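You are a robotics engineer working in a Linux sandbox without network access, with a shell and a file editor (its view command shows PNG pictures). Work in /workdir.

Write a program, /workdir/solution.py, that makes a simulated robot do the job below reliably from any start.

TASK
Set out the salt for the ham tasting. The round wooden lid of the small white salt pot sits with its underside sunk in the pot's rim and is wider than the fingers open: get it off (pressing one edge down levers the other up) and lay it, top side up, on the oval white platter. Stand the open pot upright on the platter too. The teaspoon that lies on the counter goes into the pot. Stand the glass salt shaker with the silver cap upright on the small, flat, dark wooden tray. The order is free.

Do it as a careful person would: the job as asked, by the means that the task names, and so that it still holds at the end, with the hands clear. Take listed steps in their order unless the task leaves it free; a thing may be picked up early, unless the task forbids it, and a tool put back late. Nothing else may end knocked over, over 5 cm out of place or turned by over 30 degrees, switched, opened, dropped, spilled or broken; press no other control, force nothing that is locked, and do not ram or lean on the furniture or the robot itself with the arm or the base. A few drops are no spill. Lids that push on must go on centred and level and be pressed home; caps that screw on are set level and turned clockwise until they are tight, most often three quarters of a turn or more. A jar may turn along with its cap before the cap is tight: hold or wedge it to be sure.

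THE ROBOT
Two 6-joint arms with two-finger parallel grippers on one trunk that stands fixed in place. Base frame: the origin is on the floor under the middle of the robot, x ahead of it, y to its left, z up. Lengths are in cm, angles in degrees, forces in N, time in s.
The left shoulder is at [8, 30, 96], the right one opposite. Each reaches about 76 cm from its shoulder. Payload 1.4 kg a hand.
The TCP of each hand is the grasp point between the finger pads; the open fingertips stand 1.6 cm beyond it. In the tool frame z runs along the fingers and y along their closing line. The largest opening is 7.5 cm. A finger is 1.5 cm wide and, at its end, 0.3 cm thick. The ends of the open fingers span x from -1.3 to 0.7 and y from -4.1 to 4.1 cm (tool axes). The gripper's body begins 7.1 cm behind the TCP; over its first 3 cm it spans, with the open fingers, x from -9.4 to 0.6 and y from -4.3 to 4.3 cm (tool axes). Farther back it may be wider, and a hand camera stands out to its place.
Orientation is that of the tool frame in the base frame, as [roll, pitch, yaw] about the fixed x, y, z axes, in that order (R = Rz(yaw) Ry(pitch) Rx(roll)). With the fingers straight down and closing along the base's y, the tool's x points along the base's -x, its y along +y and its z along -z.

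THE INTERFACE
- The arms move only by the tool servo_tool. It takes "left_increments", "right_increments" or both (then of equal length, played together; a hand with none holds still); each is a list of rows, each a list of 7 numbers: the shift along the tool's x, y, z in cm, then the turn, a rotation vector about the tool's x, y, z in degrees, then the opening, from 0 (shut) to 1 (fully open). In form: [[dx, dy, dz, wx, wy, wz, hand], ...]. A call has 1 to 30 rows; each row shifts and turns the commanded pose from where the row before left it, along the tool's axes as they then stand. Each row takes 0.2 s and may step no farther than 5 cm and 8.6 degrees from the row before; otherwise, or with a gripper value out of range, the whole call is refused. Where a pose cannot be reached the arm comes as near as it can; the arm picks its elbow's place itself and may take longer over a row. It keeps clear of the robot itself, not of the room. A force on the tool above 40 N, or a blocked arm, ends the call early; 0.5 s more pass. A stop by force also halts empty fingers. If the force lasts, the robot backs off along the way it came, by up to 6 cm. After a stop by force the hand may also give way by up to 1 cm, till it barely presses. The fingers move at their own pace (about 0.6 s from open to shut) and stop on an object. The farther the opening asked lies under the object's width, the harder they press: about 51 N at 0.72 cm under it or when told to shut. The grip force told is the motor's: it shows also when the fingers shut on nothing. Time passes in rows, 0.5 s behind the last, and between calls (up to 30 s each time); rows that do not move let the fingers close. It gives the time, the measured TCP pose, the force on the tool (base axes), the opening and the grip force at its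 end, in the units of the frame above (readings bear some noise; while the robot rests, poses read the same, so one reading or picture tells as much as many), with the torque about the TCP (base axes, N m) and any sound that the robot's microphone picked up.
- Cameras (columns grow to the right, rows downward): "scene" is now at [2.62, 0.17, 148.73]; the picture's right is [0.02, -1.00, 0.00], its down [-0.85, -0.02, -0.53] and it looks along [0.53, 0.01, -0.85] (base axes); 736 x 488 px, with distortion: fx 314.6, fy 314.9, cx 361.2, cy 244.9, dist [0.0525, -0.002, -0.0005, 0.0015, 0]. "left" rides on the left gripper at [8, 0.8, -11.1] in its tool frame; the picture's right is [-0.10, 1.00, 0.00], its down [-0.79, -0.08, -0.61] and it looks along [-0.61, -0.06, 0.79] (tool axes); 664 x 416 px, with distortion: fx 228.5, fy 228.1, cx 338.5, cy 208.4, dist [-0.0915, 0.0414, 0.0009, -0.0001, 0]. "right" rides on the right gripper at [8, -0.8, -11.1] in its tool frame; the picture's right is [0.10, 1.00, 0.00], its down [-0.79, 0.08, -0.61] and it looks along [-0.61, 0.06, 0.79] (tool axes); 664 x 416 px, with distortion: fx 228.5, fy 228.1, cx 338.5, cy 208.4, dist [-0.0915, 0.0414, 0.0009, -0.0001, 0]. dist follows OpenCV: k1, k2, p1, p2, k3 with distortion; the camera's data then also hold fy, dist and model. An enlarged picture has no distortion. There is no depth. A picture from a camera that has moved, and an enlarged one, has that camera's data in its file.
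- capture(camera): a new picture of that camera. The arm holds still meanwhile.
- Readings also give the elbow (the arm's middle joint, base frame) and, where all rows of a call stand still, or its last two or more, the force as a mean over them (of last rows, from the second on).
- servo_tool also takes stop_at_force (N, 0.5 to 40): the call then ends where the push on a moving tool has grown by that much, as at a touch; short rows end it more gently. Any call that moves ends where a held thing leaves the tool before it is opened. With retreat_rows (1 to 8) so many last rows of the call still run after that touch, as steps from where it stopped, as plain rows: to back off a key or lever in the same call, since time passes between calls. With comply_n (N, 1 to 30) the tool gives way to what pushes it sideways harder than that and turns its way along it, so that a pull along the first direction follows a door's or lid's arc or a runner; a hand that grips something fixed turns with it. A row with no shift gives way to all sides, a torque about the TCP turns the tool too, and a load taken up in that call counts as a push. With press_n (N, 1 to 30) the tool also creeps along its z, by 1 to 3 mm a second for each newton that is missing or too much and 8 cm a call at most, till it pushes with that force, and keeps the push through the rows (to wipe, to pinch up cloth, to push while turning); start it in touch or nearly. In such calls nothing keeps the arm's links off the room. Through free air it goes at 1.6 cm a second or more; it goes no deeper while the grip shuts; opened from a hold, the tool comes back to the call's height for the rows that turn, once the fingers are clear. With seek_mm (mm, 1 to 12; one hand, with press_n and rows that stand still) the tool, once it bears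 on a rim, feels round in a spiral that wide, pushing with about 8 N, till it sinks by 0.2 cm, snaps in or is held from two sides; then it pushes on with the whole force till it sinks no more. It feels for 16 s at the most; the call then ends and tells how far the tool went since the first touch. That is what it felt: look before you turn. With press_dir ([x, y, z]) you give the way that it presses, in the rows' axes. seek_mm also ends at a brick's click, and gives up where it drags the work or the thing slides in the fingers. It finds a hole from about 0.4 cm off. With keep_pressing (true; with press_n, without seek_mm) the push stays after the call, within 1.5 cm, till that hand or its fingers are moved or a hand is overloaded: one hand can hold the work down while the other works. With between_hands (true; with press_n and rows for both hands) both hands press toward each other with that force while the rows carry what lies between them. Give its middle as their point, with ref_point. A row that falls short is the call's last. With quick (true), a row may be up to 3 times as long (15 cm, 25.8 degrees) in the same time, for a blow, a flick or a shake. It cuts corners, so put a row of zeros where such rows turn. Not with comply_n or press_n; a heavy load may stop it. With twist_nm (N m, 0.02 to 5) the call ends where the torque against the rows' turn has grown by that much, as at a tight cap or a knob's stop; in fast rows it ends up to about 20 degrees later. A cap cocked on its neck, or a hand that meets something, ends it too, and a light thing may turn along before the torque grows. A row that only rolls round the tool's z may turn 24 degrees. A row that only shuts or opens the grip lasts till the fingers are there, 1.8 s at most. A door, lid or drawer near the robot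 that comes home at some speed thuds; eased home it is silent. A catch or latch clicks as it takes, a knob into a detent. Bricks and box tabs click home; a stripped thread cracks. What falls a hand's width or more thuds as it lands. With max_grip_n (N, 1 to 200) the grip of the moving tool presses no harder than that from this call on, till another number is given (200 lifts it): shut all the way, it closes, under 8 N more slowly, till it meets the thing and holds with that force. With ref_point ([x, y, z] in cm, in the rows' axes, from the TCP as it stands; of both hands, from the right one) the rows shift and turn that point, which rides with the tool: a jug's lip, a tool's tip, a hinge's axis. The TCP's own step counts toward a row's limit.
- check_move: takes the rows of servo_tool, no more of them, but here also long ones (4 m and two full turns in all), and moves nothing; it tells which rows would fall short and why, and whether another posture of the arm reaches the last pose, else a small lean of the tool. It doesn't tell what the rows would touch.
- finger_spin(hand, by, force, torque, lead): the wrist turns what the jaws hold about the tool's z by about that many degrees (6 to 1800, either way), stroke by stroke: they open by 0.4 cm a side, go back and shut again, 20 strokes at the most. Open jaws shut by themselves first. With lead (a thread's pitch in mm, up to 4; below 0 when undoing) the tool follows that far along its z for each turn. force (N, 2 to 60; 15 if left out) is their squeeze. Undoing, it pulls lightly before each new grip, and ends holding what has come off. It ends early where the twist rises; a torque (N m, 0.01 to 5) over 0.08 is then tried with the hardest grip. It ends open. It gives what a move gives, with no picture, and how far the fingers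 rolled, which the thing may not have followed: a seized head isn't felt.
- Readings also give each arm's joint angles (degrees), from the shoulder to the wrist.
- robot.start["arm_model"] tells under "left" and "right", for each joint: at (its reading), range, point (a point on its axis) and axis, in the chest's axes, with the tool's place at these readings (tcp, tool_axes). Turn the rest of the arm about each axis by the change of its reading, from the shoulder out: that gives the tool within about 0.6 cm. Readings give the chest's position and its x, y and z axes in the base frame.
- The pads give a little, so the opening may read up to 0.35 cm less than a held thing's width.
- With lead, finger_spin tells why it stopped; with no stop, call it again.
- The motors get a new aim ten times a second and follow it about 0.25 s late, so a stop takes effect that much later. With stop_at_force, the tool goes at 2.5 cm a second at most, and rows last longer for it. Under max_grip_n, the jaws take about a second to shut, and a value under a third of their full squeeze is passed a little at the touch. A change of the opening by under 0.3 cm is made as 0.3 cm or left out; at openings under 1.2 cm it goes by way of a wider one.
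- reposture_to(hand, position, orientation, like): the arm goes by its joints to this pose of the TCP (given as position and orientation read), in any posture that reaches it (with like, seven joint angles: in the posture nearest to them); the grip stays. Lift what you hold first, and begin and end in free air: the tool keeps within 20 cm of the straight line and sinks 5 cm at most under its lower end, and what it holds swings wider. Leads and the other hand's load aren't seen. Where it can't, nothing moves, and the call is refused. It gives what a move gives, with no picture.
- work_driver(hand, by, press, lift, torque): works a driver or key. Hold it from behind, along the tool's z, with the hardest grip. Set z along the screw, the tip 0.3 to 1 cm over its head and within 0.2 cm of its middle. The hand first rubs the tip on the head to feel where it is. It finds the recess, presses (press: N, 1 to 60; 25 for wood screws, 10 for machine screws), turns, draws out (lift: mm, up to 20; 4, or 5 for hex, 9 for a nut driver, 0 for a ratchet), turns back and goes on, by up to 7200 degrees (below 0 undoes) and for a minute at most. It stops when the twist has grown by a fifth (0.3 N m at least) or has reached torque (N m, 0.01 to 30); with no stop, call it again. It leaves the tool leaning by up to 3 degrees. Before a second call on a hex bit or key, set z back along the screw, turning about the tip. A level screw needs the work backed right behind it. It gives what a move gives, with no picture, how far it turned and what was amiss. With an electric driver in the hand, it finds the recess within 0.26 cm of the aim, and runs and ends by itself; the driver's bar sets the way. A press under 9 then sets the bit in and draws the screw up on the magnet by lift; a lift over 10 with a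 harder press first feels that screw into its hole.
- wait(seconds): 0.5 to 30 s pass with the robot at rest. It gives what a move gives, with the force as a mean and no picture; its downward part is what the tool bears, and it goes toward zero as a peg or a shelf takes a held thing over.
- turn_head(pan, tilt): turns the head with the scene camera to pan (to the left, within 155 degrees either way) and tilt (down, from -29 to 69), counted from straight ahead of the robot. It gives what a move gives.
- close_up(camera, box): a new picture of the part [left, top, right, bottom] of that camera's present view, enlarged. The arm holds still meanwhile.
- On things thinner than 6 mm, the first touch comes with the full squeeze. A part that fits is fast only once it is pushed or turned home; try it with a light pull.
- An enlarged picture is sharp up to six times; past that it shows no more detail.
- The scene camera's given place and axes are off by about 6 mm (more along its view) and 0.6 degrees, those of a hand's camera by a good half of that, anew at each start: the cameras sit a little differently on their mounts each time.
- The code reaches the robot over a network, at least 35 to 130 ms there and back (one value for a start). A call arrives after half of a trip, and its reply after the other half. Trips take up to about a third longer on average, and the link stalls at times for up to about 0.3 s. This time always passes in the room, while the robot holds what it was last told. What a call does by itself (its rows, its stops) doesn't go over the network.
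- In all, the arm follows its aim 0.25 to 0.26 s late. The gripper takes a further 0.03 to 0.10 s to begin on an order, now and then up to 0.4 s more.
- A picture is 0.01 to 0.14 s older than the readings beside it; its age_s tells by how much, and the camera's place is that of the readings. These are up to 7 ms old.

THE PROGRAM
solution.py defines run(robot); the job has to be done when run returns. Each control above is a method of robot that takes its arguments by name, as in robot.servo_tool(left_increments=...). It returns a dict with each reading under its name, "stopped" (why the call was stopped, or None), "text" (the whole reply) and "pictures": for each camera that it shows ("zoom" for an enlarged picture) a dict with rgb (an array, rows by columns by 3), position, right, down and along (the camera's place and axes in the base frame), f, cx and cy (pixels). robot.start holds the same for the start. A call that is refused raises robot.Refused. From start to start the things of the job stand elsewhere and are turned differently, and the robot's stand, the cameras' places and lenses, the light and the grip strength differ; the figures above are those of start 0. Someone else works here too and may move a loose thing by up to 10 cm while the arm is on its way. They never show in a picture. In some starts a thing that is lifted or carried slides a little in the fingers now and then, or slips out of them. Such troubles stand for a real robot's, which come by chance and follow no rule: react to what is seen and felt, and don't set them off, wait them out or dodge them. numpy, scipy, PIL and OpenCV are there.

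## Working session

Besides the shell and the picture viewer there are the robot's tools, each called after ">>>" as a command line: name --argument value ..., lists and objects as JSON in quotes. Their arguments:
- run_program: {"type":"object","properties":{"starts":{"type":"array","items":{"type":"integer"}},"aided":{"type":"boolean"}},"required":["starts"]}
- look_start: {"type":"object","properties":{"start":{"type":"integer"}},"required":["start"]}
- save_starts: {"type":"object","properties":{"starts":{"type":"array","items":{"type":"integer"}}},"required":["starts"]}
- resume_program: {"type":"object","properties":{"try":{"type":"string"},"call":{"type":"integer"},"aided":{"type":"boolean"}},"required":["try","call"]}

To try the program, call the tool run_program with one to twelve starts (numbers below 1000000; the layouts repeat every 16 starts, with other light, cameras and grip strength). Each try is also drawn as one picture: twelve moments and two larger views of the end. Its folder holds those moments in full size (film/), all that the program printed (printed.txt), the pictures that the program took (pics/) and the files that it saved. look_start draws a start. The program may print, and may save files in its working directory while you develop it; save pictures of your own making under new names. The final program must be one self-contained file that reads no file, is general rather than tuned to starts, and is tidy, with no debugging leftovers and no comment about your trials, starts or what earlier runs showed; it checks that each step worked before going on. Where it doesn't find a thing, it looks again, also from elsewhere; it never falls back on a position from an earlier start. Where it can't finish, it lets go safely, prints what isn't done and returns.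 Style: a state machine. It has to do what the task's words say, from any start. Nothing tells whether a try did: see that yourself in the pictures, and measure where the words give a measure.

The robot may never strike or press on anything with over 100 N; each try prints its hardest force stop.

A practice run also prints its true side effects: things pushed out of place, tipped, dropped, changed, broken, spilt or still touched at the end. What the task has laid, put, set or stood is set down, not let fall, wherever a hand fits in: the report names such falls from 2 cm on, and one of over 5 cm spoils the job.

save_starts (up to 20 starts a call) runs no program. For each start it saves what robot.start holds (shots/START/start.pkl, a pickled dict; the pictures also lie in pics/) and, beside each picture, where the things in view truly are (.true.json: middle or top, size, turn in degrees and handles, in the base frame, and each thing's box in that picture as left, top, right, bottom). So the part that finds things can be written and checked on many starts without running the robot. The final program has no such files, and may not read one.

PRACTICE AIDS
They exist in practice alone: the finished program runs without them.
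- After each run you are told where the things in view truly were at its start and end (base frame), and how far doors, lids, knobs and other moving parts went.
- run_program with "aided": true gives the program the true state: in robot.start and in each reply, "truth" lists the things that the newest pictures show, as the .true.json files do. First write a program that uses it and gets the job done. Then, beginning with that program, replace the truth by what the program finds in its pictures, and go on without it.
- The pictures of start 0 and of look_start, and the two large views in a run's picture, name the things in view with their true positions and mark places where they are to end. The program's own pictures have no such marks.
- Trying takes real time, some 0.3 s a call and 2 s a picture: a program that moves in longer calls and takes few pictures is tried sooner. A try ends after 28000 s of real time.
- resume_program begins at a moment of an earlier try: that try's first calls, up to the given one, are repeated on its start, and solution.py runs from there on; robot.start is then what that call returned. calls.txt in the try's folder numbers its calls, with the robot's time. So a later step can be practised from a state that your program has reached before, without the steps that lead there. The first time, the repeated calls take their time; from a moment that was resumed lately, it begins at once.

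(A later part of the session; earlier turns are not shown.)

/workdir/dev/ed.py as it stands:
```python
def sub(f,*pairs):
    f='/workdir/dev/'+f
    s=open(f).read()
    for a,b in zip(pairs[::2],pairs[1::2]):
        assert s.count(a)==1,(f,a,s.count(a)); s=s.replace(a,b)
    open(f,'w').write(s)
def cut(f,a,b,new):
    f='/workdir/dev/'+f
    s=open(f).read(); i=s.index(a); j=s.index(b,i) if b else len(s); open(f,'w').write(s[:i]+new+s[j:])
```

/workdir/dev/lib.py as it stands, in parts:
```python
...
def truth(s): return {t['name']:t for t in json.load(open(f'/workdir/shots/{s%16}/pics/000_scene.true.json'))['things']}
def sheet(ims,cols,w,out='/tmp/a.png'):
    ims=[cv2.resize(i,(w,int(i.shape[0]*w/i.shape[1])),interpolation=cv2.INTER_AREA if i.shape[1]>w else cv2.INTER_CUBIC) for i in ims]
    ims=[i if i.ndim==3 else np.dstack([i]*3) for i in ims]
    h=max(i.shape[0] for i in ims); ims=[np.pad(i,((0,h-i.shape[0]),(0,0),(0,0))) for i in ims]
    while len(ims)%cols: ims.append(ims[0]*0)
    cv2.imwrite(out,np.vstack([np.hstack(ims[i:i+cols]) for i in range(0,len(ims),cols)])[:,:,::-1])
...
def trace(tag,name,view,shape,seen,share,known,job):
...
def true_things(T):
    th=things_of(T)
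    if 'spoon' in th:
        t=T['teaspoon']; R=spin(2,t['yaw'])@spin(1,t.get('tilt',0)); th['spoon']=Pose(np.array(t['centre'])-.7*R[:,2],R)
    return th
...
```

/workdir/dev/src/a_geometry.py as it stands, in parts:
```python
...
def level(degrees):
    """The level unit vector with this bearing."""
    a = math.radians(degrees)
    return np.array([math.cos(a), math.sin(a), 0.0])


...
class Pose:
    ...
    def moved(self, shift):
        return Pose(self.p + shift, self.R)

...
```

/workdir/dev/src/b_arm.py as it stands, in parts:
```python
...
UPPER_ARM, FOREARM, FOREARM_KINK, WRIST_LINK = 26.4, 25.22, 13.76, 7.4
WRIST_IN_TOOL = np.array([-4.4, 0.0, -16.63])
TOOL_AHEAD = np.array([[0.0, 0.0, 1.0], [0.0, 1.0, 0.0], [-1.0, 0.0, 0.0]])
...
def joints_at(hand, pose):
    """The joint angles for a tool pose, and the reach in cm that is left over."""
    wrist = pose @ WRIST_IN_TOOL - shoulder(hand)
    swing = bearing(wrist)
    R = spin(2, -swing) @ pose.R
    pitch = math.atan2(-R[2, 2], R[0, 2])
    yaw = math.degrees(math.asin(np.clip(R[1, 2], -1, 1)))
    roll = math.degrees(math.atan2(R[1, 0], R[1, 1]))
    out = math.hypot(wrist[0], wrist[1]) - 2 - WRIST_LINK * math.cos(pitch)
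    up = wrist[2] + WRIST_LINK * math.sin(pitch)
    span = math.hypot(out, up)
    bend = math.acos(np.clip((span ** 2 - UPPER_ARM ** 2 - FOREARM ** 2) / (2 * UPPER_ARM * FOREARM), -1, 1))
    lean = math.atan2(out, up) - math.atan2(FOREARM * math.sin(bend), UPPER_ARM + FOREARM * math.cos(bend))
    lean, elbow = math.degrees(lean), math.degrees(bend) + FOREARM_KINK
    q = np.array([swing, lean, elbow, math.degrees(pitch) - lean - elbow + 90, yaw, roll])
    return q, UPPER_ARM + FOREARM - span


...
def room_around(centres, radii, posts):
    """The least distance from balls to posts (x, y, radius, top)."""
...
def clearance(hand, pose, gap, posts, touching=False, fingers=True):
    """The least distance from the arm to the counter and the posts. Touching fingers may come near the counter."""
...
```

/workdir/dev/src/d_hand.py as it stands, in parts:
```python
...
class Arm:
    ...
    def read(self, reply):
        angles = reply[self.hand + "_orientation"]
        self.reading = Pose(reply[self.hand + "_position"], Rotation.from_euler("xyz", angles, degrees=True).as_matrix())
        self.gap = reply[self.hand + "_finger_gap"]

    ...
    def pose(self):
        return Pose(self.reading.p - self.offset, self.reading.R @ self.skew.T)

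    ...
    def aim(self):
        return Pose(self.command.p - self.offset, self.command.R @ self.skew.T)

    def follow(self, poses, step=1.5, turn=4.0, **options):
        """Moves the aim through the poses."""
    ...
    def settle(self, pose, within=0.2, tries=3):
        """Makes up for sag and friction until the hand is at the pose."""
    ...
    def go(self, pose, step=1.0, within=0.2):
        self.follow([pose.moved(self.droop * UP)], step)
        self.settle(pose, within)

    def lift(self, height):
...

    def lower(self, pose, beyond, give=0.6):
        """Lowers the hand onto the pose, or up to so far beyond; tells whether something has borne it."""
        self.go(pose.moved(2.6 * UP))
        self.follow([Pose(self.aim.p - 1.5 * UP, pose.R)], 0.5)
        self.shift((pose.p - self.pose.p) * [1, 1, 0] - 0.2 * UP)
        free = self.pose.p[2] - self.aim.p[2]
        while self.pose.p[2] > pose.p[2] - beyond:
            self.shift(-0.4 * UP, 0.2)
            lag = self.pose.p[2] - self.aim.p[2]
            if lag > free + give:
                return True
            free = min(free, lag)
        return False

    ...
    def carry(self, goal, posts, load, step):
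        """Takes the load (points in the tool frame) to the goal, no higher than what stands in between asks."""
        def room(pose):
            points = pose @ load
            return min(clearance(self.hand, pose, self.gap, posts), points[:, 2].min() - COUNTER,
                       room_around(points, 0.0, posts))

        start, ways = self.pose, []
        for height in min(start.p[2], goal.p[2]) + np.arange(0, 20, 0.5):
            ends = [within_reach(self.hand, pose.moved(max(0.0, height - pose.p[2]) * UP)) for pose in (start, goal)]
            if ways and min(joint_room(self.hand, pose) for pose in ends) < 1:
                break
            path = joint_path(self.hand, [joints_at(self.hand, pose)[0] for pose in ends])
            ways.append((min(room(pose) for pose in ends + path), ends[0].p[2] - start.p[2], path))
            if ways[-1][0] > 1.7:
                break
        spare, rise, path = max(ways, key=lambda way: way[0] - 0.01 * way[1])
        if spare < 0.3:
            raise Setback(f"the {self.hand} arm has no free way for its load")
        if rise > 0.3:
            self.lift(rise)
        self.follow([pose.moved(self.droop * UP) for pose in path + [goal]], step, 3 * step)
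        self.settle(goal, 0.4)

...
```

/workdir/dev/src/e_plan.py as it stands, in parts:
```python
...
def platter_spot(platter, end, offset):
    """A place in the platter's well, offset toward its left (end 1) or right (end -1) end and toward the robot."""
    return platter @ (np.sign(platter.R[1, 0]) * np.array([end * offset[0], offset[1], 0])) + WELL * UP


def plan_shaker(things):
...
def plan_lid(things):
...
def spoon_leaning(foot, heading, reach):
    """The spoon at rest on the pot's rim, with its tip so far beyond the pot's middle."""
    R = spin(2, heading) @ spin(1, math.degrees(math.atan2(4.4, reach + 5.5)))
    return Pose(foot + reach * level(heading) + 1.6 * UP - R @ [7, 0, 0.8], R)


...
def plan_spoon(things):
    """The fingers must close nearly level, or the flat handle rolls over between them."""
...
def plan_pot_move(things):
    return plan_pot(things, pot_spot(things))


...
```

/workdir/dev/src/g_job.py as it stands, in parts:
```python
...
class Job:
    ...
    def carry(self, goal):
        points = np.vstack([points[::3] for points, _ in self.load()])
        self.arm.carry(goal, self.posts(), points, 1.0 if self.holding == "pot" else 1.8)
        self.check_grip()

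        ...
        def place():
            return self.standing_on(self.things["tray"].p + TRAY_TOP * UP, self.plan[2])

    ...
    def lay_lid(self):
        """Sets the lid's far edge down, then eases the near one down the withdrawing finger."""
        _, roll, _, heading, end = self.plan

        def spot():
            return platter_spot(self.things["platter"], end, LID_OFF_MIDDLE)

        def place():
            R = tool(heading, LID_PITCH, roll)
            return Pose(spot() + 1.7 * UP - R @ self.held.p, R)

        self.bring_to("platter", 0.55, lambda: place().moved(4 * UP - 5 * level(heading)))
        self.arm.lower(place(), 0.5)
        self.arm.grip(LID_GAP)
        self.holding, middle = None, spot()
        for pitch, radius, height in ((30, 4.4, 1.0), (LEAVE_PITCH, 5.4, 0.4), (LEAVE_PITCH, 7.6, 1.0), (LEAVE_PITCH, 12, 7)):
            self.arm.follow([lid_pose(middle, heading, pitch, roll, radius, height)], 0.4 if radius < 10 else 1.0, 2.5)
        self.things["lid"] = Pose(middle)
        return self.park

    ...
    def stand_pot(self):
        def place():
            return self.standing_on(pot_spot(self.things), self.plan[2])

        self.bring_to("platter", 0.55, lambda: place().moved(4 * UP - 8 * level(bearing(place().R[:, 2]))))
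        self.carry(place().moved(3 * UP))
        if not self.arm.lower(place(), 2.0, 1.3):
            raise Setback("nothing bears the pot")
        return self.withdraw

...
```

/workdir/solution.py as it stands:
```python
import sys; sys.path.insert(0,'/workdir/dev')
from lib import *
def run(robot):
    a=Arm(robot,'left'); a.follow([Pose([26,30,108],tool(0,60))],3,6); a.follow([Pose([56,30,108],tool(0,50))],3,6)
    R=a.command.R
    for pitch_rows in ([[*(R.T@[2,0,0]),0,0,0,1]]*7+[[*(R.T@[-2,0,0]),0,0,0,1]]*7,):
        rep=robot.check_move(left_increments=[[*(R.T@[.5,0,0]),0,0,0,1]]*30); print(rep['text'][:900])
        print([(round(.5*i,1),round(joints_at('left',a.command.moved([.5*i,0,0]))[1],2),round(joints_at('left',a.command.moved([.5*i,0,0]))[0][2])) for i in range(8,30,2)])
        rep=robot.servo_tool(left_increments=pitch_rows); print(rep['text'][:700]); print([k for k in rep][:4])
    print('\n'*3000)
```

```bash
cd /workdir/dev; printf "import sys; sys.path.insert(0,'/workdir/dev')\nimport lib\nrun=lib.debug_run\n" > ../solution.py; python - <<'E'
from ed import *
sub('src/b_arm.py','UPPER_ARM + FOREARM - span','UPPER_ARM + FOREARM - REACH_MARGIN - span','WRIST_IN_TOOL = ','REACH_MARGIN = 0.6\nWRIST_IN_TOOL = ')
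sub('src/d_hand.py','''        self.follow([pose.moved(self.droop * UP)], step)
        self.settle(pose, within)
''','''        near = np.linalg.norm(pose.p - self.pose.p) < 1.0
        self.follow([Pose(self.aim.p, pose.R) if near else pose.moved(self.droop * UP)], step)
        self.settle(pose, within)
''','def lower(self, pose, beyond, give=0.6):','def lower(self, pose, beyond, give=0.6, within=0.25):','self.go(pose.moved(2.6 * UP))','self.go(pose.moved(2.6 * UP), within=within)',
'''            return min(clearance(self.hand, pose, self.gap, posts), points[:, 2].min() - COUNTER,
                       room_around(points, 0.0, posts))

        start, ways = self.pose, []
''','''            return min(clearance(self.hand, pose, self.gap, posts) + allowance, points[:, 2].min() - COUNTER,
                       room_around(points, 0.0, posts))

        start, ways = self.pose, []
        allowance = np.clip(1.9 - min(clearance(self.hand, pose, self.gap, posts) for pose in (start, goal)), 0, 1.2)
''','self.settle(goal, 0.4)','self.settle(goal, 0.7)')
sub('src/g_job.py','self.carry(place().moved(3 * UP))\n        if not self.arm.lower(place(), 2.0, 1.3):','self.carry(place().moved(2.6 * UP))\n        if not self.arm.lower(place(), 2.0, 1.3, 0.7):',
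'self.arm.lower(place(), 0.5)','self.arm.lower(place(), 0.5, within=0.4)')
E
cat > p5.py <<'E'
from lib import *
import time
for s in range(16):
    th=true_things(truth(s)); o='%2d'%s; t=time.time()
    m,p=plan_shaker(th); o+=' shaker %.2f %s'%(m,p and p[0][0]); th['shaker']=th['tray'].moved(TRAY_TOP*UP)
    m,p=plan_lid(th); o+=' | lid %.2f %s r%d h%.0f l%.0f e%d'%(m,p[0][0],*p[1:]); th['lid']=Pose(platter_spot(th['platter'],p[4],LID_OFF_MIDDLE)); th['pot']=th['pot'].moved(level(p[2]))
    m,p=plan_spoon(th); o+=' | spoon %.2f %s %s'%(m,p and p[0][0],p and p[2]); th['spoon']=spoon_leaning(th['pot'].p,p[2][0],2.6)
    m,p=plan_pot_move(th); o+=' | pot %.2f %s %.0f'%(m,p and p[0][0],math.degrees(math.asin(-p[1].R[2,2])))
    print(o,'%.0fs'%(time.time()-t))
E
python p5.py
```

```text
 0 shaker 1.00 r | lid 1.04 l r90 h-3 l-23 e-1 | spoon 0.75 l (180, 38, 0) | pot 0.21 l 41 2s
 1 shaker 1.00 r | lid 1.10 l r90 h6 l-17 e-1 | spoon 0.89 l (180, 38, 0) | pot 0.31 l 41 2s
 2 shaker 1.00 r | lid 1.05 l r-90 h-20 l-34 e-1 | spoon 0.75 r (240, 38, 0) | pot 0.45 l 46 1s
 3 shaker 1.00 r | lid 0.93 r r90 h38 l21 e1 | spoon 0.37 r (300, 38, 20) | pot 0.15 r 41 1s
 4 shaker 1.00 r | lid 1.05 l r90 h-23 l-9 e1 | spoon 0.75 l (80, 38, 0) | pot 0.41 r 41 2s
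 5 shaker 1.00 r | lid 1.14 l r90 h3 l-20 e-1 | spoon 0.79 l (180, 38, 0) | pot 0.39 l 41 2s
 6 shaker 1.00 r | lid 1.03 l r90 h-24 l-10 e1 | spoon 0.76 r (240, 38, 0) | pot 0.38 r 41 2s
 7 shaker 0.94 r | lid 1.11 l r90 h-12 l-30 e-1 | spoon 0.65 l (100, 38, 0) | pot 0.39 l 41 2s
 8 shaker 1.00 r | lid 1.07 r r90 h39 l21 e1 | spoon 0.82 r (220, 38, 0) | pot 0.44 r 46 2s
 9 shaker 1.00 r | lid 1.05 l r90 h-7 l-36 e-1 | spoon 0.91 r (240, 38, 0) | pot 0.45 l 46 2s
10 shaker 1.00 r | lid 1.02 r r90 h22 l8 e1 | spoon 0.97 r (200, 38, 0) | pot 0.19 r 41 2s
11 shaker 1.00 r | lid 1.03 r r90 h34 l17 e1 | spoon 0.46 r (220, 50, 0) | pot 0.31 r 41 1s
12 shaker 0.94 r | lid 1.05 l r90 h-2 l-22 e-1 | spoon 0.85 l (180, 38, 0) | pot 0.22 l 41 1s
13 shaker 1.00 r | lid 0.82 r r90 h42 l26 e1 | spoon 0.46 l (60, 38, -20) | pot -0.08 r 36 1s
14 shaker 1.00 r | lid 1.03 r r90 h33 l17 e1 | spoon 0.64 r (200, 50, 0) | pot 0.31 r 41 2s
15 shaker 1.00 r | lid 1.10 l r90 h4 l-19 e-1 | spoon 0.80 l (180, 38, 0) | pot 0.31 l 41 2s
```

```bash
cd /workdir/dev; cat > build.py <<'E'
import glob,re,sys
HEAD='''"""Sets out the salt: the shaker onto the tray, the lid and the open pot onto the platter, the spoon into the pot.

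The head camera finds the things by fitting their outlines. Before each grasp and each setting down, the hand's
camera measures the arm against the thing itself. After every step the counter is surveyed anew, and the next
state is chosen from what is seen there.
"""
'''
text=''.join(open(f).read() for f in sorted(glob.glob('/workdir/dev/src/*.py')))
text=''.join(l for l in text.splitlines(True) if not re.match(r'\s*trace(_head)?\(',l))
open('/workdir/solution.py','w').write(HEAD+text)
open('/workdir/dev/built.py','w').write(HEAD+text)
print(len(text.splitlines()),'lines; longest',max(map(len,text.splitlines())))
E
cat > stub.sh <<'E'
printf "import sys; sys.path.insert(0,'/workdir/dev')\nimport lib\nrun=lib.debug_run\n" > /workdir/solution.py
E
chmod +x stub.sh; python build.py; python -c "import built"; python -m pyflakes built.py 2>&1 | head; grep -n trace built.py
```

```text
1236 lines; longest 128
python3.13: No module named pyflakes
80:        cosine = (np.trace(self.R.T @ other.R) - 1) / 2
```

>>> run_program --starts '[100,101,102,103,104,105,106,107,108,109,110,111]'

```text
start 100: the program ran to its end; ended at 382 s after 194 calls; force stops 0; side effects: none; picture: runs/024_start100/film.png
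truly, at the start (base frame, cm): salt bowl lid middle [45.0, 13.1, 96.4], turned -90.0 degrees; serving platter middle [64.5, -3.9, 91.4], turned -90.0 degrees; teaspoon middle [39.9, -2.2, 90.7], turned 35.0 degrees; salt bowl middle [45.0, 13.1, 93.0], turned -90.0 degrees; salt shaker middle [39.4, -12.8, 96.1], turned -5.0 degrees; mill tray middle [50.1, -33.4, 90.4], turned 34.0 degrees; hob three zone key middle [40.8, 52.8, 90.6], slid to -0.0 (shut 0.0, open 0.2); hob two zone key middle [40.8, 56.8, 90.6], slid to -0.0 (shut 0.0, open 0.2); hob one zone key middle [40.8, 60.8, 90.6], slid to -0.0 (shut 0.0, open 0.2); salt shaker cap middle [39.4, -12.8, 102.6], turned -5.0 degrees; hob top drawer middle [54.3, 62.0, 71.1], slid to 0.0 (shut 0.0, open 41.0)
truly, at the end (base frame, cm): salt bowl lid middle [63.6, -10.1, 91.6], turned -100.0 degrees; serving platter middle [64.5, -3.9, 91.4], turned -90.0 degrees; teaspoon middle [63.5, -0.9, 95.4], turned 99.0 degrees; salt bowl middle [63.5, 1.7, 93.6], turned -74.0 degrees; salt shaker middle [50.6, -33.3, 97.0], turned -37.0 degrees; mill tray middle [50.1, -33.4, 90.4], turned 34.0 degrees; salt shaker cap middle [50.6, -33.3, 103.5], turned -37.0 degrees
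truly, parts that move: hob three zone key slides from 0 (shut) to 2 (open) mm: -0 at the start, -0 to -0 on the way, -0 at the end; hob two zone key slides from 0 (shut) to 2 (open) mm: -0 at the start, -0 to -0 on the way, -0 at the end; hob one zone key slides from 0 (shut) to 2 (open) mm: -0 at the start, -0 to -0 on the way, -0 at the end; hob top drawer slides from 0 (shut) to 410 (open) mm: 0 at the start, 0 to 0 on the way, 0 at the end; hob four zone key slides from 0 (shut) to 2 (open) mm: -0 at the start, -0 to -0 on the way, -0 at the end; hob plus key slides from 0 (shut) to 2 (open) mm: -0 at the start, -0 to -0 on the way, -0 at the end; hob minus key slides from 0 (shut) to 2 (open) mm: -0 at the start, -0 to -0 on the way, -0 at the end; hob power key slides from 0 (shut) to 2 (open) mm: -0 at the start, -0 to -0 on the way, -0 at the end
take_spoon: the spoon is not where it was seen
Not done: the spoon is not in the pot

start 101: the program ran to its end; ended at 277 s after 161 calls; force stops 0; side effects: none; picture: runs/024_start101/film.png
truly, at the start (base frame, cm): salt bowl lid middle [46.9, 32.0, 96.4], turned -90.0 degrees; serving platter middle [66.4, 15.0, 91.4], turned -90.0 degrees; teaspoon middle [45.7, 18.5, 90.7], turned -135.0 degrees; salt bowl middle [46.9, 32.0, 93.0], turned -90.0 degrees; salt shaker middle [45.0, 3.3, 96.1], turned 64.0 degrees; mill tray middle [57.1, -14.3, 90.4], turned -18.0 degrees; hob four zone key middle [45.8, 73.8, 90.6], slid to -0.0 (shut 0.0, open 0.2); hob three zone key middle [45.8, 77.8, 90.6], slid to -0.0 (shut 0.0, open 0.2); hob two zone key middle [45.8, 81.8, 90.6], slid to -0.0 (shut 0.0, open 0.2); hob one zone key middle [45.8, 85.8, 90.6], slid to -0.0 (shut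 0.0, open 0.2); hob plus key middle [45.8, 91.8, 90.6], slid to -0.0 (shut 0.0, open 0.2); salt shaker cap middle [45.0, 3.3, 102.6], turned 64.0 degrees; hob minus key middle [45.8, 95.8, 90.6], slid to -0.0 (shut 0.0, open 0.2); hob power key middle [45.8, 99.8, 90.6], slid to -0.0 (shut 0.0, open 0.2)
truly, at the end (base frame, cm): salt bowl lid middle [66.7, 7.2, 91.7], turned -116.0 degrees; serving platter middle [66.4, 15.0, 91.4], turned -89.0 degrees; teaspoon middle [65.8, 18.7, 95.4], turned 168.0 degrees; salt bowl middle [63.8, 19.7, 93.6], turned -98.0 degrees; salt shaker middle [57.8, -14.1, 97.0], turned 41.0 degrees; mill tray middle [57.1, -14.3, 90.4], turned -18.0 degrees; hob four zone key middle [45.8, 73.8, 90.6], slid to -0.0 (shut 0.0, open 0.2)
truly, parts that move: hob four zone key slides from 0 (shut) to 2 (open) mm: -0 at the start, -0 to -0 on the way, -0 at the end; hob three zone key slides from 0 (shut) to 2 (open) mm: -0 at the start, -0 to -0 on the way, -0 at the end; hob two zone key slides from 0 (shut) to 2 (open) mm: -0 at the start, -0 to -0 on the way, -0 at the end; hob one zone key slides from 0 (shut) to 2 (open) mm: -0 at the start, -0 to -0 on the way, -0 at the end; hob plus key slides from 0 (shut) to 2 (open) mm: -0 at the start, -0 to -0 on the way, -0 at the end; hob minus key slides from 0 (shut) to 2 (open) mm: -0 at the start, -0 to -0 on the way, -0 at the end; hob power key slides from 0 (shut) to 2 (open) mm: -0 at the start, -0 to -0 on the way, -0 at the end; linen top drawer slides from 0 (shut) to 410 (open) mm: 0 at the start, 0 to 0 on the way, 0 at the end
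The salt is set out.

start 102: the program ran to its end; ended at 269 s after 150 calls; force stops 0; side effects: none; picture: runs/024_start102/film.png
truly, at the start (base frame, cm): salt bowl lid middle [45.6, 12.0, 96.4], turned -90.0 degrees; serving platter middle [65.1, -5.0, 91.4], turned -90.0 degrees; teaspoon middle [46.8, -6.9, 90.7], turned -77.0 degrees; salt bowl middle [45.6, 12.0, 93.0], turned -90.0 degrees; salt shaker middle [42.4, -26.2, 96.1], turned 138.0 degrees; mill tray middle [57.9, -30.8, 90.4], turned 165.0 degrees; salt shaker cap middle [42.4, -26.2, 102.6], turned 138.0 degrees; hob four zone key middle [45.8, 53.8, 90.6], slid to -0.0 (shut 0.0, open 0.2); hob three zone key middle [45.8, 57.8, 90.6], slid to -0.0 (shut 0.0, open 0.2)
truly, at the end (base frame, cm): salt bowl lid middle [64.6, 2.3, 91.7], turned -75.0 degrees; serving platter middle [65.1, -5.0, 91.4], turned -90.0 degrees; teaspoon middle [64.6, -7.7, 95.5], turned -119.0 degrees; salt bowl middle [63.4, -10.0, 93.6], turned -94.0 degrees; salt shaker middle [58.5, -30.9, 97.0], turned 134.0 degrees; mill tray middle [57.9, -30.8, 90.4], turned 165.0 degrees; salt shaker cap middle [58.5, -30.9, 103.5], turned 134.0 degrees
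truly, parts that move: hob four zone key slides from 0 (shut) to 2 (open) mm: -0 at the start, -0 to -0 on the way, -0 at the end; hob three zone key slides from 0 (shut) to 2 (open) mm: -0 at the start, -0 to -0 on the way, -0 at the end; hob two zone key slides from 0 (shut) to 2 (open) mm: -0 at the start, -0 to -0 on the way, -0 at the end; hob one zone key slides from 0 (shut) to 2 (open) mm: -0 at the start, -0 to -0 on the way, -0 at the end; hob plus key slides from 0 (shut) to 2 (open) mm: -0 at the start, -0 to -0 on the way, -0 at the end; linen top drawer slides from 0 (shut) to 410 (open) mm: 0 at the start, 0 to 0 on the way, 0 at the end
The salt is set out.

start 103: the program ran to its end; ended at 288 s after 160 calls; force stops 0; side effects: none; picture: runs/024_start103/film.png
truly, at the start (base frame, cm): salt bowl lid middle [43.5, 22.0, 96.4], turned -90.0 degrees; serving platter middle [63.0, 5.0, 91.4], turned -90.0 degrees; teaspoon middle [43.3, 3.9, 90.7], turned -44.0 degrees; salt bowl middle [43.5, 22.0, 93.0], turned -90.0 degrees; salt shaker middle [45.8, -7.6, 96.1], turned 57.0 degrees; mill tray middle [65.2, -22.5, 90.4], turned -1.0 degrees; salt shaker cap middle [45.8, -7.6, 102.6], turned 57.0 degrees; hob four zone key middle [45.8, 63.8, 90.6], slid to -0.0 (shut 0.0, open 0.2)
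truly, at the end (base frame, cm): salt bowl lid middle [62.4, -2.3, 91.7], turned -119.0 degrees; serving platter middle [62.9, 5.1, 91.4], turned -89.0 degrees; teaspoon middle [64.7, 10.4, 95.5], turned -151.0 degrees; salt bowl middle [61.9, 9.7, 93.6], turned -117.0 degrees; salt shaker middle [65.8, -22.2, 97.0], turned 35.0 degrees; mill tray middle [65.2, -22.5, 90.4], turned -2.0 degrees; hob four zone key middle [45.8, 63.8, 90.6], slid to -0.0 (shut 0.0, open 0.2); hob three zone key middle [45.8, 67.8, 90.6], slid to -0.0 (shut 0.0, open 0.2); hob two zone key middle [45.8, 71.8, 90.6], slid to -0.0 (shut 0.0, open 0.2); hob one zone key middle [45.8, 75.8, 90.6], slid to -0.0 (shut 0.0, open 0.2)
truly, parts that move: hob four zone key slides from 0 (shut) to 2 (open) mm: -0 at the start, -0 to -0 on the way, -0 at the end; hob three zone key slides from 0 (shut) to 2 (open) mm: -0 at the start, -0 to -0 on the way, -0 at the end; hob two zone key slides from 0 (shut) to 2 (open) mm: -0 at the start, -0 to -0 on the way, -0 at the end; hob one zone key slides from 0 (shut) to 2 (open) mm: -0 at the start, -0 to -0 on the way, -0 at the end; linen top drawer slides from 0 (shut) to 410 (open) mm: 0 at the start, 0 to 0 on the way, 0 at the end
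The salt is set out.

start 104: the program ran to its end; ended at 292 s after 154 calls; force stops 0; side effects: none; picture: runs/024_start104/film.png
truly, at the start (base frame, cm): salt bowl lid middle [45.0, 1.6, 96.4], turned -90.0 degrees; serving platter middle [64.5, -15.4, 91.4], turned -90.0 degrees; teaspoon middle [43.0, -14.8, 90.7], turned -45.0 degrees; salt bowl middle [45.0, 1.6, 93.0], turned -90.0 degrees; salt shaker middle [37.8, -27.6, 96.1], turned 64.0 degrees; mill tray middle [53.0, -38.4, 90.4], turned 0.0 degrees; salt shaker cap middle [37.8, -27.6, 102.6], turned 64.0 degrees; hob four zone key middle [40.8, 53.8, 90.6], slid to -0.0 (shut 0.0, open 0.2); hob three zone key middle [40.8, 57.8, 90.6], slid to -0.0 (shut 0.0, open 0.2); hob top drawer middle [54.3, 67.0, 71.1], slid to 0.0 (shut 0.0, open 41.0)
truly, at the end (base frame, cm): salt bowl lid middle [64.4, -8.7, 91.6], turned -112.0 degrees; serving platter middle [64.5, -15.4, 91.4], turned -90.0 degrees; teaspoon middle [66.2, -20.7, 95.4], turned -170.0 degrees; salt bowl middle [63.7, -20.8, 93.6], turned -123.0 degrees; salt shaker middle [53.3, -38.5, 97.0], turned 50.0 degrees; mill tray middle [53.0, -38.4, 90.4], turned 0.0 degrees; hob four zone key middle [40.8, 53.8, 90.6], slid to -0.0 (shut 0.0, open 0.2); hob three zone key middle [40.8, 57.8, 90.6], slid to -0.0 (shut 0.0, open 0.2); hob two zone key middle [40.8, 61.8, 90.6], slid to -0.0 (shut 0.0, open 0.2); hob one zone key middle [40.8, 65.8, 90.6], slid to -0.0 (shut 0.0, open 0.2); salt shaker cap middle [53.3, -38.5, 103.5], turned 50.0 degrees; hob plus key middle [40.8, 71.8, 90.6], slid to -0.0 (shut 0.0, open 0.2); hob minus key middle [40.8, 75.8, 90.6], slid to -0.0 (shut 0.0, open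 0.2)
truly, parts that move: hob four zone key slides from 0 (shut) to 2 (open) mm: -0 at the start, -0 to -0 on the way, -0 at the end; hob three zone key slides from 0 (shut) to 2 (open) mm: -0 at the start, -0 to -0 on the way, -0 at the end; hob top drawer slides from 0 (shut) to 410 (open) mm: 0 at the start, 0 to 0 on the way, 0 at the end; hob two zone key slides from 0 (shut) to 2 (open) mm: -0 at the start, -0 to -0 on the way, -0 at the end; hob one zone key slides from 0 (shut) to 2 (open) mm: -0 at the start, -0 to -0 on the way, -0 at the end; hob plus key slides from 0 (shut) to 2 (open) mm: -0 at the start, -0 to -0 on the way, -0 at the end; hob minus key slides from 0 (shut) to 2 (open) mm: -0 at the start, -0 to -0 on the way, -0 at the end; linen top drawer slides from 0 (shut) to 410 (open) mm: 0 at the start, 0 to 0 on the way, 0 at the end
The salt is set out.

start 105: the program ran to its end; ended at 269 s after 157 calls; force stops 0; side effects: none; picture: runs/024_start105/film.png
truly, at the start (base frame, cm): salt bowl lid middle [40.0, 16.1, 96.4], turned -90.0 degrees; serving platter middle [59.5, -0.9, 91.4], turned -90.0 degrees; teaspoon middle [37.1, -11.3, 90.7], turned -157.0 degrees; salt bowl middle [40.0, 16.1, 93.0], turned -90.0 degrees; salt shaker middle [41.2, -20.1, 96.1], turned -15.0 degrees; mill tray middle [58.9, -33.0, 90.4], turned 52.0 degrees; hob four zone key middle [35.8, 53.8, 90.6], slid to -0.0 (shut 0.0, open 0.2); hob three zone key middle [35.8, 57.8, 90.6], slid to -0.0 (shut 0.0, open 0.2); salt shaker cap middle [41.2, -20.1, 102.6], turned -15.0 degrees; hob two zone key middle [35.8, 61.8, 90.6], slid to -0.0 (shut 0.0, open 0.2); hob one zone key middle [35.8, 65.8, 90.6], slid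 to -0.0 (shut 0.0, open 0.2); spoon rest middle [71.3, 28.5, 91.0], turned -90.0 degrees
truly, at the end (base frame, cm): salt bowl lid middle [61.0, -9.1, 91.9], turned -118.0 degrees; serving platter middle [59.5, -0.8, 91.4], turned -89.0 degrees; teaspoon middle [60.7, 5.8, 95.5], turned -147.0 degrees; salt bowl middle [58.4, 4.4, 93.6], turned -109.0 degrees; salt shaker middle [59.6, -33.1, 97.0], turned -34.0 degrees; mill tray middle [58.9, -33.0, 90.4], turned 52.0 degrees; salt shaker cap middle [59.6, -33.1, 103.5], turned -34.0 degrees
truly, parts that move: hob four zone key slides from 0 (shut) to 2 (open) mm: -0 at the start, -0 to -0 on the way, -0 at the end; hob three zone key slides from 0 (shut) to 2 (open) mm: -0 at the start, -0 to -0 on the way, -0 at the end; hob two zone key slides from 0 (shut) to 2 (open) mm: -0 at the start, -0 to -0 on the way, -0 at the end; hob one zone key slides from 0 (shut) to 2 (open) mm: -0 at the start, -0 to -0 on the way, -0 at the end; hob plus key slides from 0 (shut) to 2 (open) mm: -0 at the start, -0 to -0 on the way, -0 at the end; hob minus key slides from 0 (shut) to 2 (open) mm: -0 at the start, -0 to -0 on the way, -0 at the end; hob power key slides from 0 (shut) to 2 (open) mm: -0 at the start, -0 to -0 on the way, -0 at the end; linen top drawer slides from 0 (shut) to 410 (open) mm: 0 at the start, 0 to 0 on the way, 0 at the end
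The salt is set out.

start 106: the program ran to its end; ended at 274 s after 156 calls; force stops 0; side effects: none; picture: runs/024_start106/film.png
truly, at the start (base frame, cm): salt bowl lid middle [50.0, -11.9, 96.4], turned -90.0 degrees; serving platter middle [69.5, -28.9, 91.4], turned -90.0 degrees; teaspoon middle [48.6, -33.5, 90.7], turned 160.0 degrees; salt bowl middle [50.0, -11.9, 93.0], turned -90.0 degrees; salt shaker middle [43.2, -43.1, 96.1], turned 95.0 degrees; mill tray middle [48.5, -55.2, 90.4], turned -71.0 degrees; hob four zone key middle [45.8, 33.8, 90.6], slid to -0.0 (shut 0.0, open 0.2); hob two zone key middle [45.8, 41.8, 90.6], slid to -0.0 (shut 0.0, open 0.2); hob one zone key middle [45.8, 45.8, 90.6], slid to -0.0 (shut 0.0, open 0.2); hob plus key middle [45.8, 51.8, 90.6], slid to -0.0 (shut 0.0, open 0.2); hob minus key middle [45.8, 55.8, 90.6], slid to -0.0 (shut 0.0, open 0.2); hob power key middle [45.8, 59.8, 90.6], slid to -0.0 (shut 0.0, open 0.2); hob top drawer middle [59.3, 47.0, 71.1], slid to 0.0 (shut 0.0, open 41.0); linen top drawer middle [56.9, -28.5, 58.0], slid to 0.0 (shut 0.0, open 41.0)
truly, at the end (base frame, cm): salt bowl lid middle [68.8, -36.3, 91.7], turned -121.0 degrees; serving platter middle [69.5, -28.9, 91.4], turned -90.0 degrees; teaspoon middle [70.7, -25.2, 95.5], turned 145.0 degrees; salt bowl middle [68.6, -23.6, 93.6], turned -146.0 degrees; salt shaker middle [48.7, -55.4, 97.0], turned 84.0 degrees; mill tray middle [48.5, -55.2, 90.4], turned -71.0 degrees; salt shaker cap middle [48.7, -55.4, 103.5], turned 84.0 degrees; hob one zone key middle [45.8, 45.8, 90.6], slid to -0.0 (shut 0.0, open 0.2); hob plus key middle [45.8, 51.8, 90.6], slid to -0.0 (shut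 0.0, open 0.2); hob two zone key middle [45.8, 41.8, 90.6], slid to -0.0 (shut 0.0, open 0.2); hob minus key middle [45.8, 55.8, 90.6], slid to -0.0 (shut 0.0, open 0.2); hob three zone key middle [45.8, 37.8, 90.6], slid to -0.0 (shut 0.0, open 0.2); hob power key middle [45.8, 59.8, 90.6], slid to -0.0 (shut 0.0, open 0.2); hob four zone key middle [45.8, 33.8, 90.6], slid to -0.0 (shut 0.0, open 0.2)
truly, parts that move: hob four zone key slides from 0 (shut) to 2 (open) mm: -0 at the start, -0 to -0 on the way, -0 at the end; hob two zone key slides from 0 (shut) to 2 (open) mm: -0 at the start, -0 to -0 on the way, -0 at the end; hob one zone key slides from 0 (shut) to 2 (open) mm: -0 at the start, -0 to -0 on the way, -0 at the end; hob plus key slides from 0 (shut) to 2 (open) mm: -0 at the start, -0 to -0 on the way, -0 at the end; hob minus key slides from 0 (shut) to 2 (open) mm: -0 at the start, -0 to -0 on the way, -0 at the end; hob power key slides from 0 (shut) to 2 (open) mm: -0 at the start, -0 to -0 on the way, -0 at the end; hob top drawer slides from 0 (shut) to 410 (open) mm: 0 at the start, 0 to 0 on the way, 0 at the end; linen top drawer slides from 0 (shut) to 410 (open) mm: 0 at the start, 0 to 0 on the way, 0 at the end
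The salt is set out.

start 107: the program ran to its end; ended at 330 s after 187 calls; force stops 0; side effects: none; picture: runs/024_start107/film.png
truly, at the start (base frame, cm): salt bowl lid middle [50.0, -0.5, 96.4], turned -90.0 degrees; serving platter middle [69.5, -17.5, 91.4], turned -90.0 degrees; teaspoon middle [43.3, -16.5, 90.7], turned 78.0 degrees; salt bowl middle [50.0, -0.5, 93.0], turned -90.0 degrees; salt shaker middle [47.0, -29.9, 96.1], turned -91.0 degrees; mill tray middle [58.0, -40.5, 90.4], turned 0.0 degrees; salt shaker cap middle [47.0, -29.9, 102.6], turned -91.0 degrees; hob four zone key middle [45.8, 53.8, 90.6], slid to -0.0 (shut 0.0, open 0.2); hob three zone key middle [45.8, 57.8, 90.6], slid to -0.0 (shut 0.0, open 0.2); linen top drawer middle [56.9, -8.5, 58.0], slid to 0.0 (shut 0.0, open 41.0)
truly, at the end (base frame, cm): salt bowl lid middle [70.9, -10.5, 91.7], turned -102.0 degrees; serving platter middle [69.5, -17.5, 91.4], turned -90.0 degrees; teaspoon middle [70.8, -22.4, 95.4], turned -153.0 degrees; salt bowl middle [68.9, -23.3, 93.6], turned -79.0 degrees; salt shaker middle [57.9, -40.8, 97.0], turned -103.0 degrees; mill tray middle [58.0, -40.5, 90.4], turned 0.0 degrees; hob four zone key middle [45.8, 53.8, 90.6], slid to -0.0 (shut 0.0, open 0.2); hob three zone key middle [45.8, 57.8, 90.6], slid to -0.0 (shut 0.0, open 0.2); hob two zone key middle [45.8, 61.8, 90.6], slid to -0.0 (shut 0.0, open 0.2); hob one zone key middle [45.8, 65.8, 90.6], slid to -0.0 (shut 0.0, open 0.2); salt shaker cap middle [57.9, -40.8, 103.5], turned -103.0 degrees; hob plus key middle [45.8, 71.8, 90.6], slid to -0.0 (shut 0.0, open 0.2)
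truly, parts that move: hob four zone key slides from 0 (shut) to 2 (open) mm: -0 at the start, -0 to -0 on the way, -0 at the end; hob three zone key slides from 0 (shut) to 2 (open) mm: -0 at the start, -0 to -0 on the way, -0 at the end; linen top drawer slides from 0 (shut) to 410 (open) mm: 0 at the start, 0 to 0 on the way, 0 at the end; hob two zone key slides from 0 (shut) to 2 (open) mm: -0 at the start, -0 to -0 on the way, -0 at the end; hob one zone key slides from 0 (shut) to 2 (open) mm: -0 at the start, -0 to -0 on the way, -0 at the end; hob plus key slides from 0 (shut) to 2 (open) mm: -0 at the start, -0 to -0 on the way, -0 at the end; hob minus key slides from 0 (shut) to 2 (open) mm: -0 at the start, -0 to -0 on the way, -0 at the end; tap lever turns from 0 (shut) to 60 (open) degrees: 0 at the start, 0 to 0 on the way, 0 at the end
dip_spoon: the right arm stopped: stopped in row 5 (right hand): the held thing left the tool; the commanded pose is now the measured one
The salt is set out.

start 108: the program ran to its end; ended at 277 s after 156 calls; force stops 0; side effects: none; picture: runs/024_start108/film.png
truly, at the start (base frame, cm): salt bowl lid middle [50.0, 28.2, 96.4], turned -90.0 degrees; serving platter middle [69.5, 11.2, 91.4], turned -90.0 degrees; teaspoon middle [45.8, 11.1, 90.7], turned 64.0 degrees; salt bowl middle [50.0, 28.2, 93.0], turned -90.0 degrees; salt shaker middle [43.6, -14.0, 96.1], turned -13.0 degrees; mill tray middle [63.5, -15.2, 90.4], turned -15.0 degrees; salt shaker cap middle [43.6, -14.0, 102.6], turned -13.0 degrees
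truly, at the end (base frame, cm): salt bowl lid middle [69.2, 3.3, 91.8], turned -110.0 degrees; serving platter middle [69.5, 11.2, 91.4], turned -90.0 degrees; teaspoon middle [71.2, 15.0, 95.5], turned 151.0 degrees; salt bowl middle [68.9, 16.2, 93.6], turned -119.0 degrees; salt shaker middle [64.1, -15.2, 97.0], turned -21.0 degrees; mill tray middle [63.5, -15.2, 90.4], turned -15.0 degrees; hob four zone key middle [45.8, 63.8, 90.6], slid to -0.0 (shut 0.0, open 0.2); hob three zone key middle [45.8, 67.8, 90.6], slid to -0.0 (shut 0.0, open 0.2); hob two zone key middle [45.8, 71.8, 90.6], slid to -0.0 (shut 0.0, open 0.2)
truly, parts that move: hob one zone key slides from 0 (shut) to 2 (open) mm: -0 at the start, -0 to -0 on the way, -0 at the end; hob four zone key slides from 0 (shut) to 2 (open) mm: -0 at the start, -0 to -0 on the way, -0 at the end; hob three zone key slides from 0 (shut) to 2 (open) mm: -0 at the start, -0 to -0 on the way, -0 at the end; hob two zone key slides from 0 (shut) to 2 (open) mm: -0 at the start, -0 to -0 on the way, -0 at the end; linen top drawer slides from 0 (shut) to 410 (open) mm: 0 at the start, 0 to 0 on the way, 0 at the end
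The salt is set out.

start 109: the program ran to its end; ended at 333 s after 171 calls; force stops 0; side effects: platter was pushed out of place; picture: runs/024_start109/film.png
truly, at the start (base frame, cm): salt bowl lid middle [50.0, 9.9, 96.4], turned -90.0 degrees; serving platter middle [69.5, -7.1, 91.4], turned -90.0 degrees; teaspoon middle [45.4, -2.8, 90.7], turned -21.0 degrees; salt bowl middle [50.0, 9.9, 93.0], turned -90.0 degrees; salt shaker middle [43.1, -12.7, 96.1], turned -23.0 degrees; mill tray middle [46.8, -25.9, 90.4], turned 98.0 degrees; salt shaker cap middle [43.1, -12.7, 102.6], turned -23.0 degrees
truly, at the end (base frame, cm): salt bowl lid middle [72.0, -3.9, 91.7], turned -93.0 degrees; serving platter middle [73.3, -11.4, 91.4], turned -72.0 degrees; teaspoon middle [71.7, -19.5, 95.7], turned 53.0 degrees; salt bowl middle [73.8, -16.2, 93.6], turned -98.0 degrees; salt shaker middle [47.2, -25.5, 97.0], turned -42.0 degrees; mill tray middle [46.8, -25.9, 90.4], turned 98.0 degrees; salt shaker cap middle [47.2, -25.5, 103.5], turned -42.0 degrees
truly, parts that move: hob four zone key slides from 0 (shut) to 2 (open) mm: -0 at the start, -0 to -0 on the way, -0 at the end; hob three zone key slides from 0 (shut) to 2 (open) mm: -0 at the start, -0 to -0 on the way, -0 at the end; hob two zone key slides from 0 (shut) to 2 (open) mm: -0 at the start, -0 to -0 on the way, -0 at the end; linen top drawer slides from 0 (shut) to 410 (open) mm: 0 at the start, 0 to 0 on the way, 0 at the end
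The salt is set out.

start 110: the program ran to its end; ended at 275 s after 160 calls; force stops 0; side effects: none; picture: runs/024_start110/film.png
truly, at the start (base frame, cm): salt bowl lid middle [50.0, -1.0, 96.4], turned -90.0 degrees; serving platter middle [69.5, -18.0, 91.4], turned -90.0 degrees; teaspoon middle [47.5, -18.0, 90.7], turned 78.0 degrees; salt bowl middle [50.0, -1.0, 93.0], turned -90.0 degrees; salt shaker middle [42.9, -31.4, 96.1], turned 7.0 degrees; mill tray middle [45.3, -47.4, 90.4], turned 61.0 degrees; hob four zone key middle [45.8, 33.8, 90.6], slid to -0.0 (shut 0.0, open 0.2); hob two zone key middle [45.8, 41.8, 90.6], slid to -0.0 (shut 0.0, open 0.2); hob one zone key middle [45.8, 45.8, 90.6], slid to -0.0 (shut 0.0, open 0.2); hob plus key middle [45.8, 51.8, 90.6], slid to -0.0 (shut 0.0, open 0.2); hob minus key middle [45.8, 55.8, 90.6], slid to -0.0 (shut 0.0, open 0.2); hob top drawer middle [59.3, 47.0, 71.1], slid to 0.0 (shut 0.0, open 41.0); linen top drawer middle [56.9, -28.5, 58.0], slid to 0.0 (shut 0.0, open 41.0)
truly, at the end (base frame, cm): salt bowl lid middle [70.8, -10.7, 91.7], turned -101.0 degrees; serving platter middle [69.5, -18.0, 91.4], turned -90.0 degrees; teaspoon middle [70.3, -21.5, 95.5], turned -127.0 degrees; salt bowl middle [68.6, -23.7, 93.6], turned -73.0 degrees; salt shaker middle [45.8, -47.9, 97.0], turned -15.0 degrees; mill tray middle [45.3, -47.4, 90.4], turned 61.0 degrees; salt shaker cap middle [45.8, -47.9, 103.5], turned -15.0 degrees; hob one zone key middle [45.8, 45.8, 90.6], slid to -0.0 (shut 0.0, open 0.2); hob plus key middle [45.8, 51.8, 90.6], slid to -0.0 (shut 0.0, open 0.2); hob two zone key middle [45.8, 41.8, 90.6], slid to -0.0 (shut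 0.0, open 0.2); hob minus key middle [45.8, 55.8, 90.6], slid to -0.0 (shut 0.0, open 0.2); hob three zone key middle [45.8, 37.8, 90.6], slid to -0.0 (shut 0.0, open 0.2); hob power key middle [45.8, 59.8, 90.6], slid to -0.0 (shut 0.0, open 0.2); hob four zone key middle [45.8, 33.8, 90.6], slid to -0.0 (shut 0.0, open 0.2)
truly, parts that move: hob four zone key slides from 0 (shut) to 2 (open) mm: -0 at the start, -0 to -0 on the way, -0 at the end; hob two zone key slides from 0 (shut) to 2 (open) mm: -0 at the start, -0 to -0 on the way, -0 at the end; hob one zone key slides from 0 (shut) to 2 (open) mm: -0 at the start, -0 to -0 on the way, -0 at the end; hob plus key slides from 0 (shut) to 2 (open) mm: -0 at the start, -0 to -0 on the way, -0 at the end; hob minus key slides from 0 (shut) to 2 (open) mm: -0 at the start, -0 to -0 on the way, -0 at the end; hob top drawer slides from 0 (shut) to 410 (open) mm: 0 at the start, 0 to 0 on the way, 0 at the end; linen top drawer slides from 0 (shut) to 410 (open) mm: 0 at the start, 0 to 0 on the way, 0 at the end; hob three zone key slides from 0 (shut) to 2 (open) mm: -0 at the start, -0 to -0 on the way, -0 at the end
The salt is set out.

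start 111: the program ran to its end; ended at 272 s after 156 calls; force stops 0; side effects: none; picture: runs/024_start111/film.png
truly, at the start (base frame, cm): salt bowl lid middle [50.0, 32.7, 96.4], turned -90.0 degrees; serving platter middle [69.5, 15.7, 91.4], turned -90.0 degrees; teaspoon middle [48.9, 15.5, 90.7], turned 64.0 degrees; salt bowl middle [50.0, 32.7, 93.0], turned -90.0 degrees; salt shaker middle [47.1, -1.6, 96.1], turned 76.0 degrees; mill tray middle [58.0, -7.3, 90.4], turned 0.0 degrees; hob four zone key middle [45.8, 83.8, 90.6], slid to -0.0 (shut 0.0, open 0.2); hob three zone key middle [45.8, 87.8, 90.6], slid to -0.0 (shut 0.0, open 0.2); salt shaker cap middle [47.1, -1.6, 102.6], turned 76.0 degrees; hob two zone key middle [45.8, 91.8, 90.6], slid to -0.0 (shut 0.0, open 0.2); hob one zone key middle [45.8, 95.8, 90.6], slid to -0.0 (shut 0.0, open 0.2); sink cupboard door middle [41.3, -39.0, 46.4], turned to 0.0 degrees (shut 0.0, open 100.0)
truly, at the end (base frame, cm): salt bowl lid middle [69.1, 8.5, 91.7], turned -108.0 degrees; serving platter middle [69.4, 15.9, 91.4], turned -88.0 degrees; teaspoon middle [70.3, 19.6, 95.5], turned 127.0 degrees; salt bowl middle [68.4, 21.5, 93.6], turned -142.0 degrees; salt shaker middle [58.5, -7.0, 97.0], turned 67.0 degrees; mill tray middle [58.0, -7.3, 90.4], turned 0.0 degrees
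truly, parts that move: hob four zone key slides from 0 (shut) to 2 (open) mm: -0 at the start, -0 to -0 on the way, -0 at the end; hob three zone key slides from 0 (shut) to 2 (open) mm: -0 at the start, -0 to -0 on the way, -0 at the end; hob two zone key slides from 0 (shut) to 2 (open) mm: -0 at the start, -0 to -0 on the way, -0 at the end; hob one zone key slides from 0 (shut) to 2 (open) mm: -0 at the start, -0 to -0 on the way, -0 at the end; sink cupboard door turns from 0 (shut) to 100 (open) degrees: 0 at the start, 0 to 0 on the way, 0 at the end; linen top drawer slides from 0 (shut) to 410 (open) mm: 0 at the start, 0 to 0 on the way, 0 at the end
The salt is set out.
```

```bash
cd /workdir/dev; for d in ../runs/024*; do echo "$(basename $d): $(grep -v '^$' $d/printed.txt | cut -c1-130 | tr '\n' '|')"; done
```

```text
024_start100: take_spoon: the spoon is not where it was seen|Not done: the spoon is not in the pot|
024_start101: The salt is set out.|
024_start102: The salt is set out.|
024_start103: The salt is set out.|
024_start104: The salt is set out.|
024_start105: The salt is set out.|
024_start106: The salt is set out.|
024_start107: dip_spoon: the right arm stopped: stopped in row 5 (right hand): the held thing left the tool; the commanded pose is now the measu|The salt is set out.|
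024_start108: The salt is set out.|
024_start109: The salt is set out.|
024_start110: The salt is set out.|
024_start111: The salt is set out.|
```

```bash
cd /workdir/runs/024_start109; ls pics | grep png | tr '\n' ' '; tail -48 calls.txt | tr '\n' ';' | sed 's/ s servo_tool//g'; cd /workdir/dev; python - <<'E'
from lib import *
F=sorted(glob.glob('../runs/024_start109/pics/*.png'))
sheet([np.clip(255*(cv2.imread(f)[:,:,::-1]/255)**.7,0,255).astype(np.uint8) for f in F[-9:]],3,600)
E
```

```text
000_left.png 000_right.png 000_scene.png 004_left.png 008_right.png 010_scene.png 012_scene.png 013_zoom.png 016_right.png 019_right.png 029_right.png 034_right.png 053_zoom.png 057_right.png 061_right.png 073_right.png 077_right.png 093_zoom.png 097_left.png 100_left.png 116_left.png 120_left.png 137_zoom.png 138_zoom.png 142_right.png 147_right.png 160_right.png 168_right.png 177_zoom.png 186_right.png 201_zoom.png 202_zoom.png 124 220.4;125 221.2;126 221.9;127 223.1;128 224.7;129 225.4;130 226.2;131 228.4;132 229.8;133 230.7;134 230.8 s capture;135 232.7;136 233.5;137 240.1;138 241.4;139 242.4;140 243.2;141 243.2 s capture;142 247.3;143 248.1;144 254.7;145 257.3;146 258.3;147 259.0;148 260.0;149 260.1 s close_up;150 282.4;151 283.2;152 289.8;153 292.4;154 293.4;155 294.3;156 295.1;157 295.1 s capture;158 299.2;159 300.1;160 300.9;161 302.1;162 303.0;163 304.1;164 305.3;165 306.5;166 307.6;167 309.8;168 312.2;169 318.5;170 318.5 s close_up;171 333.3 s close_up;
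```

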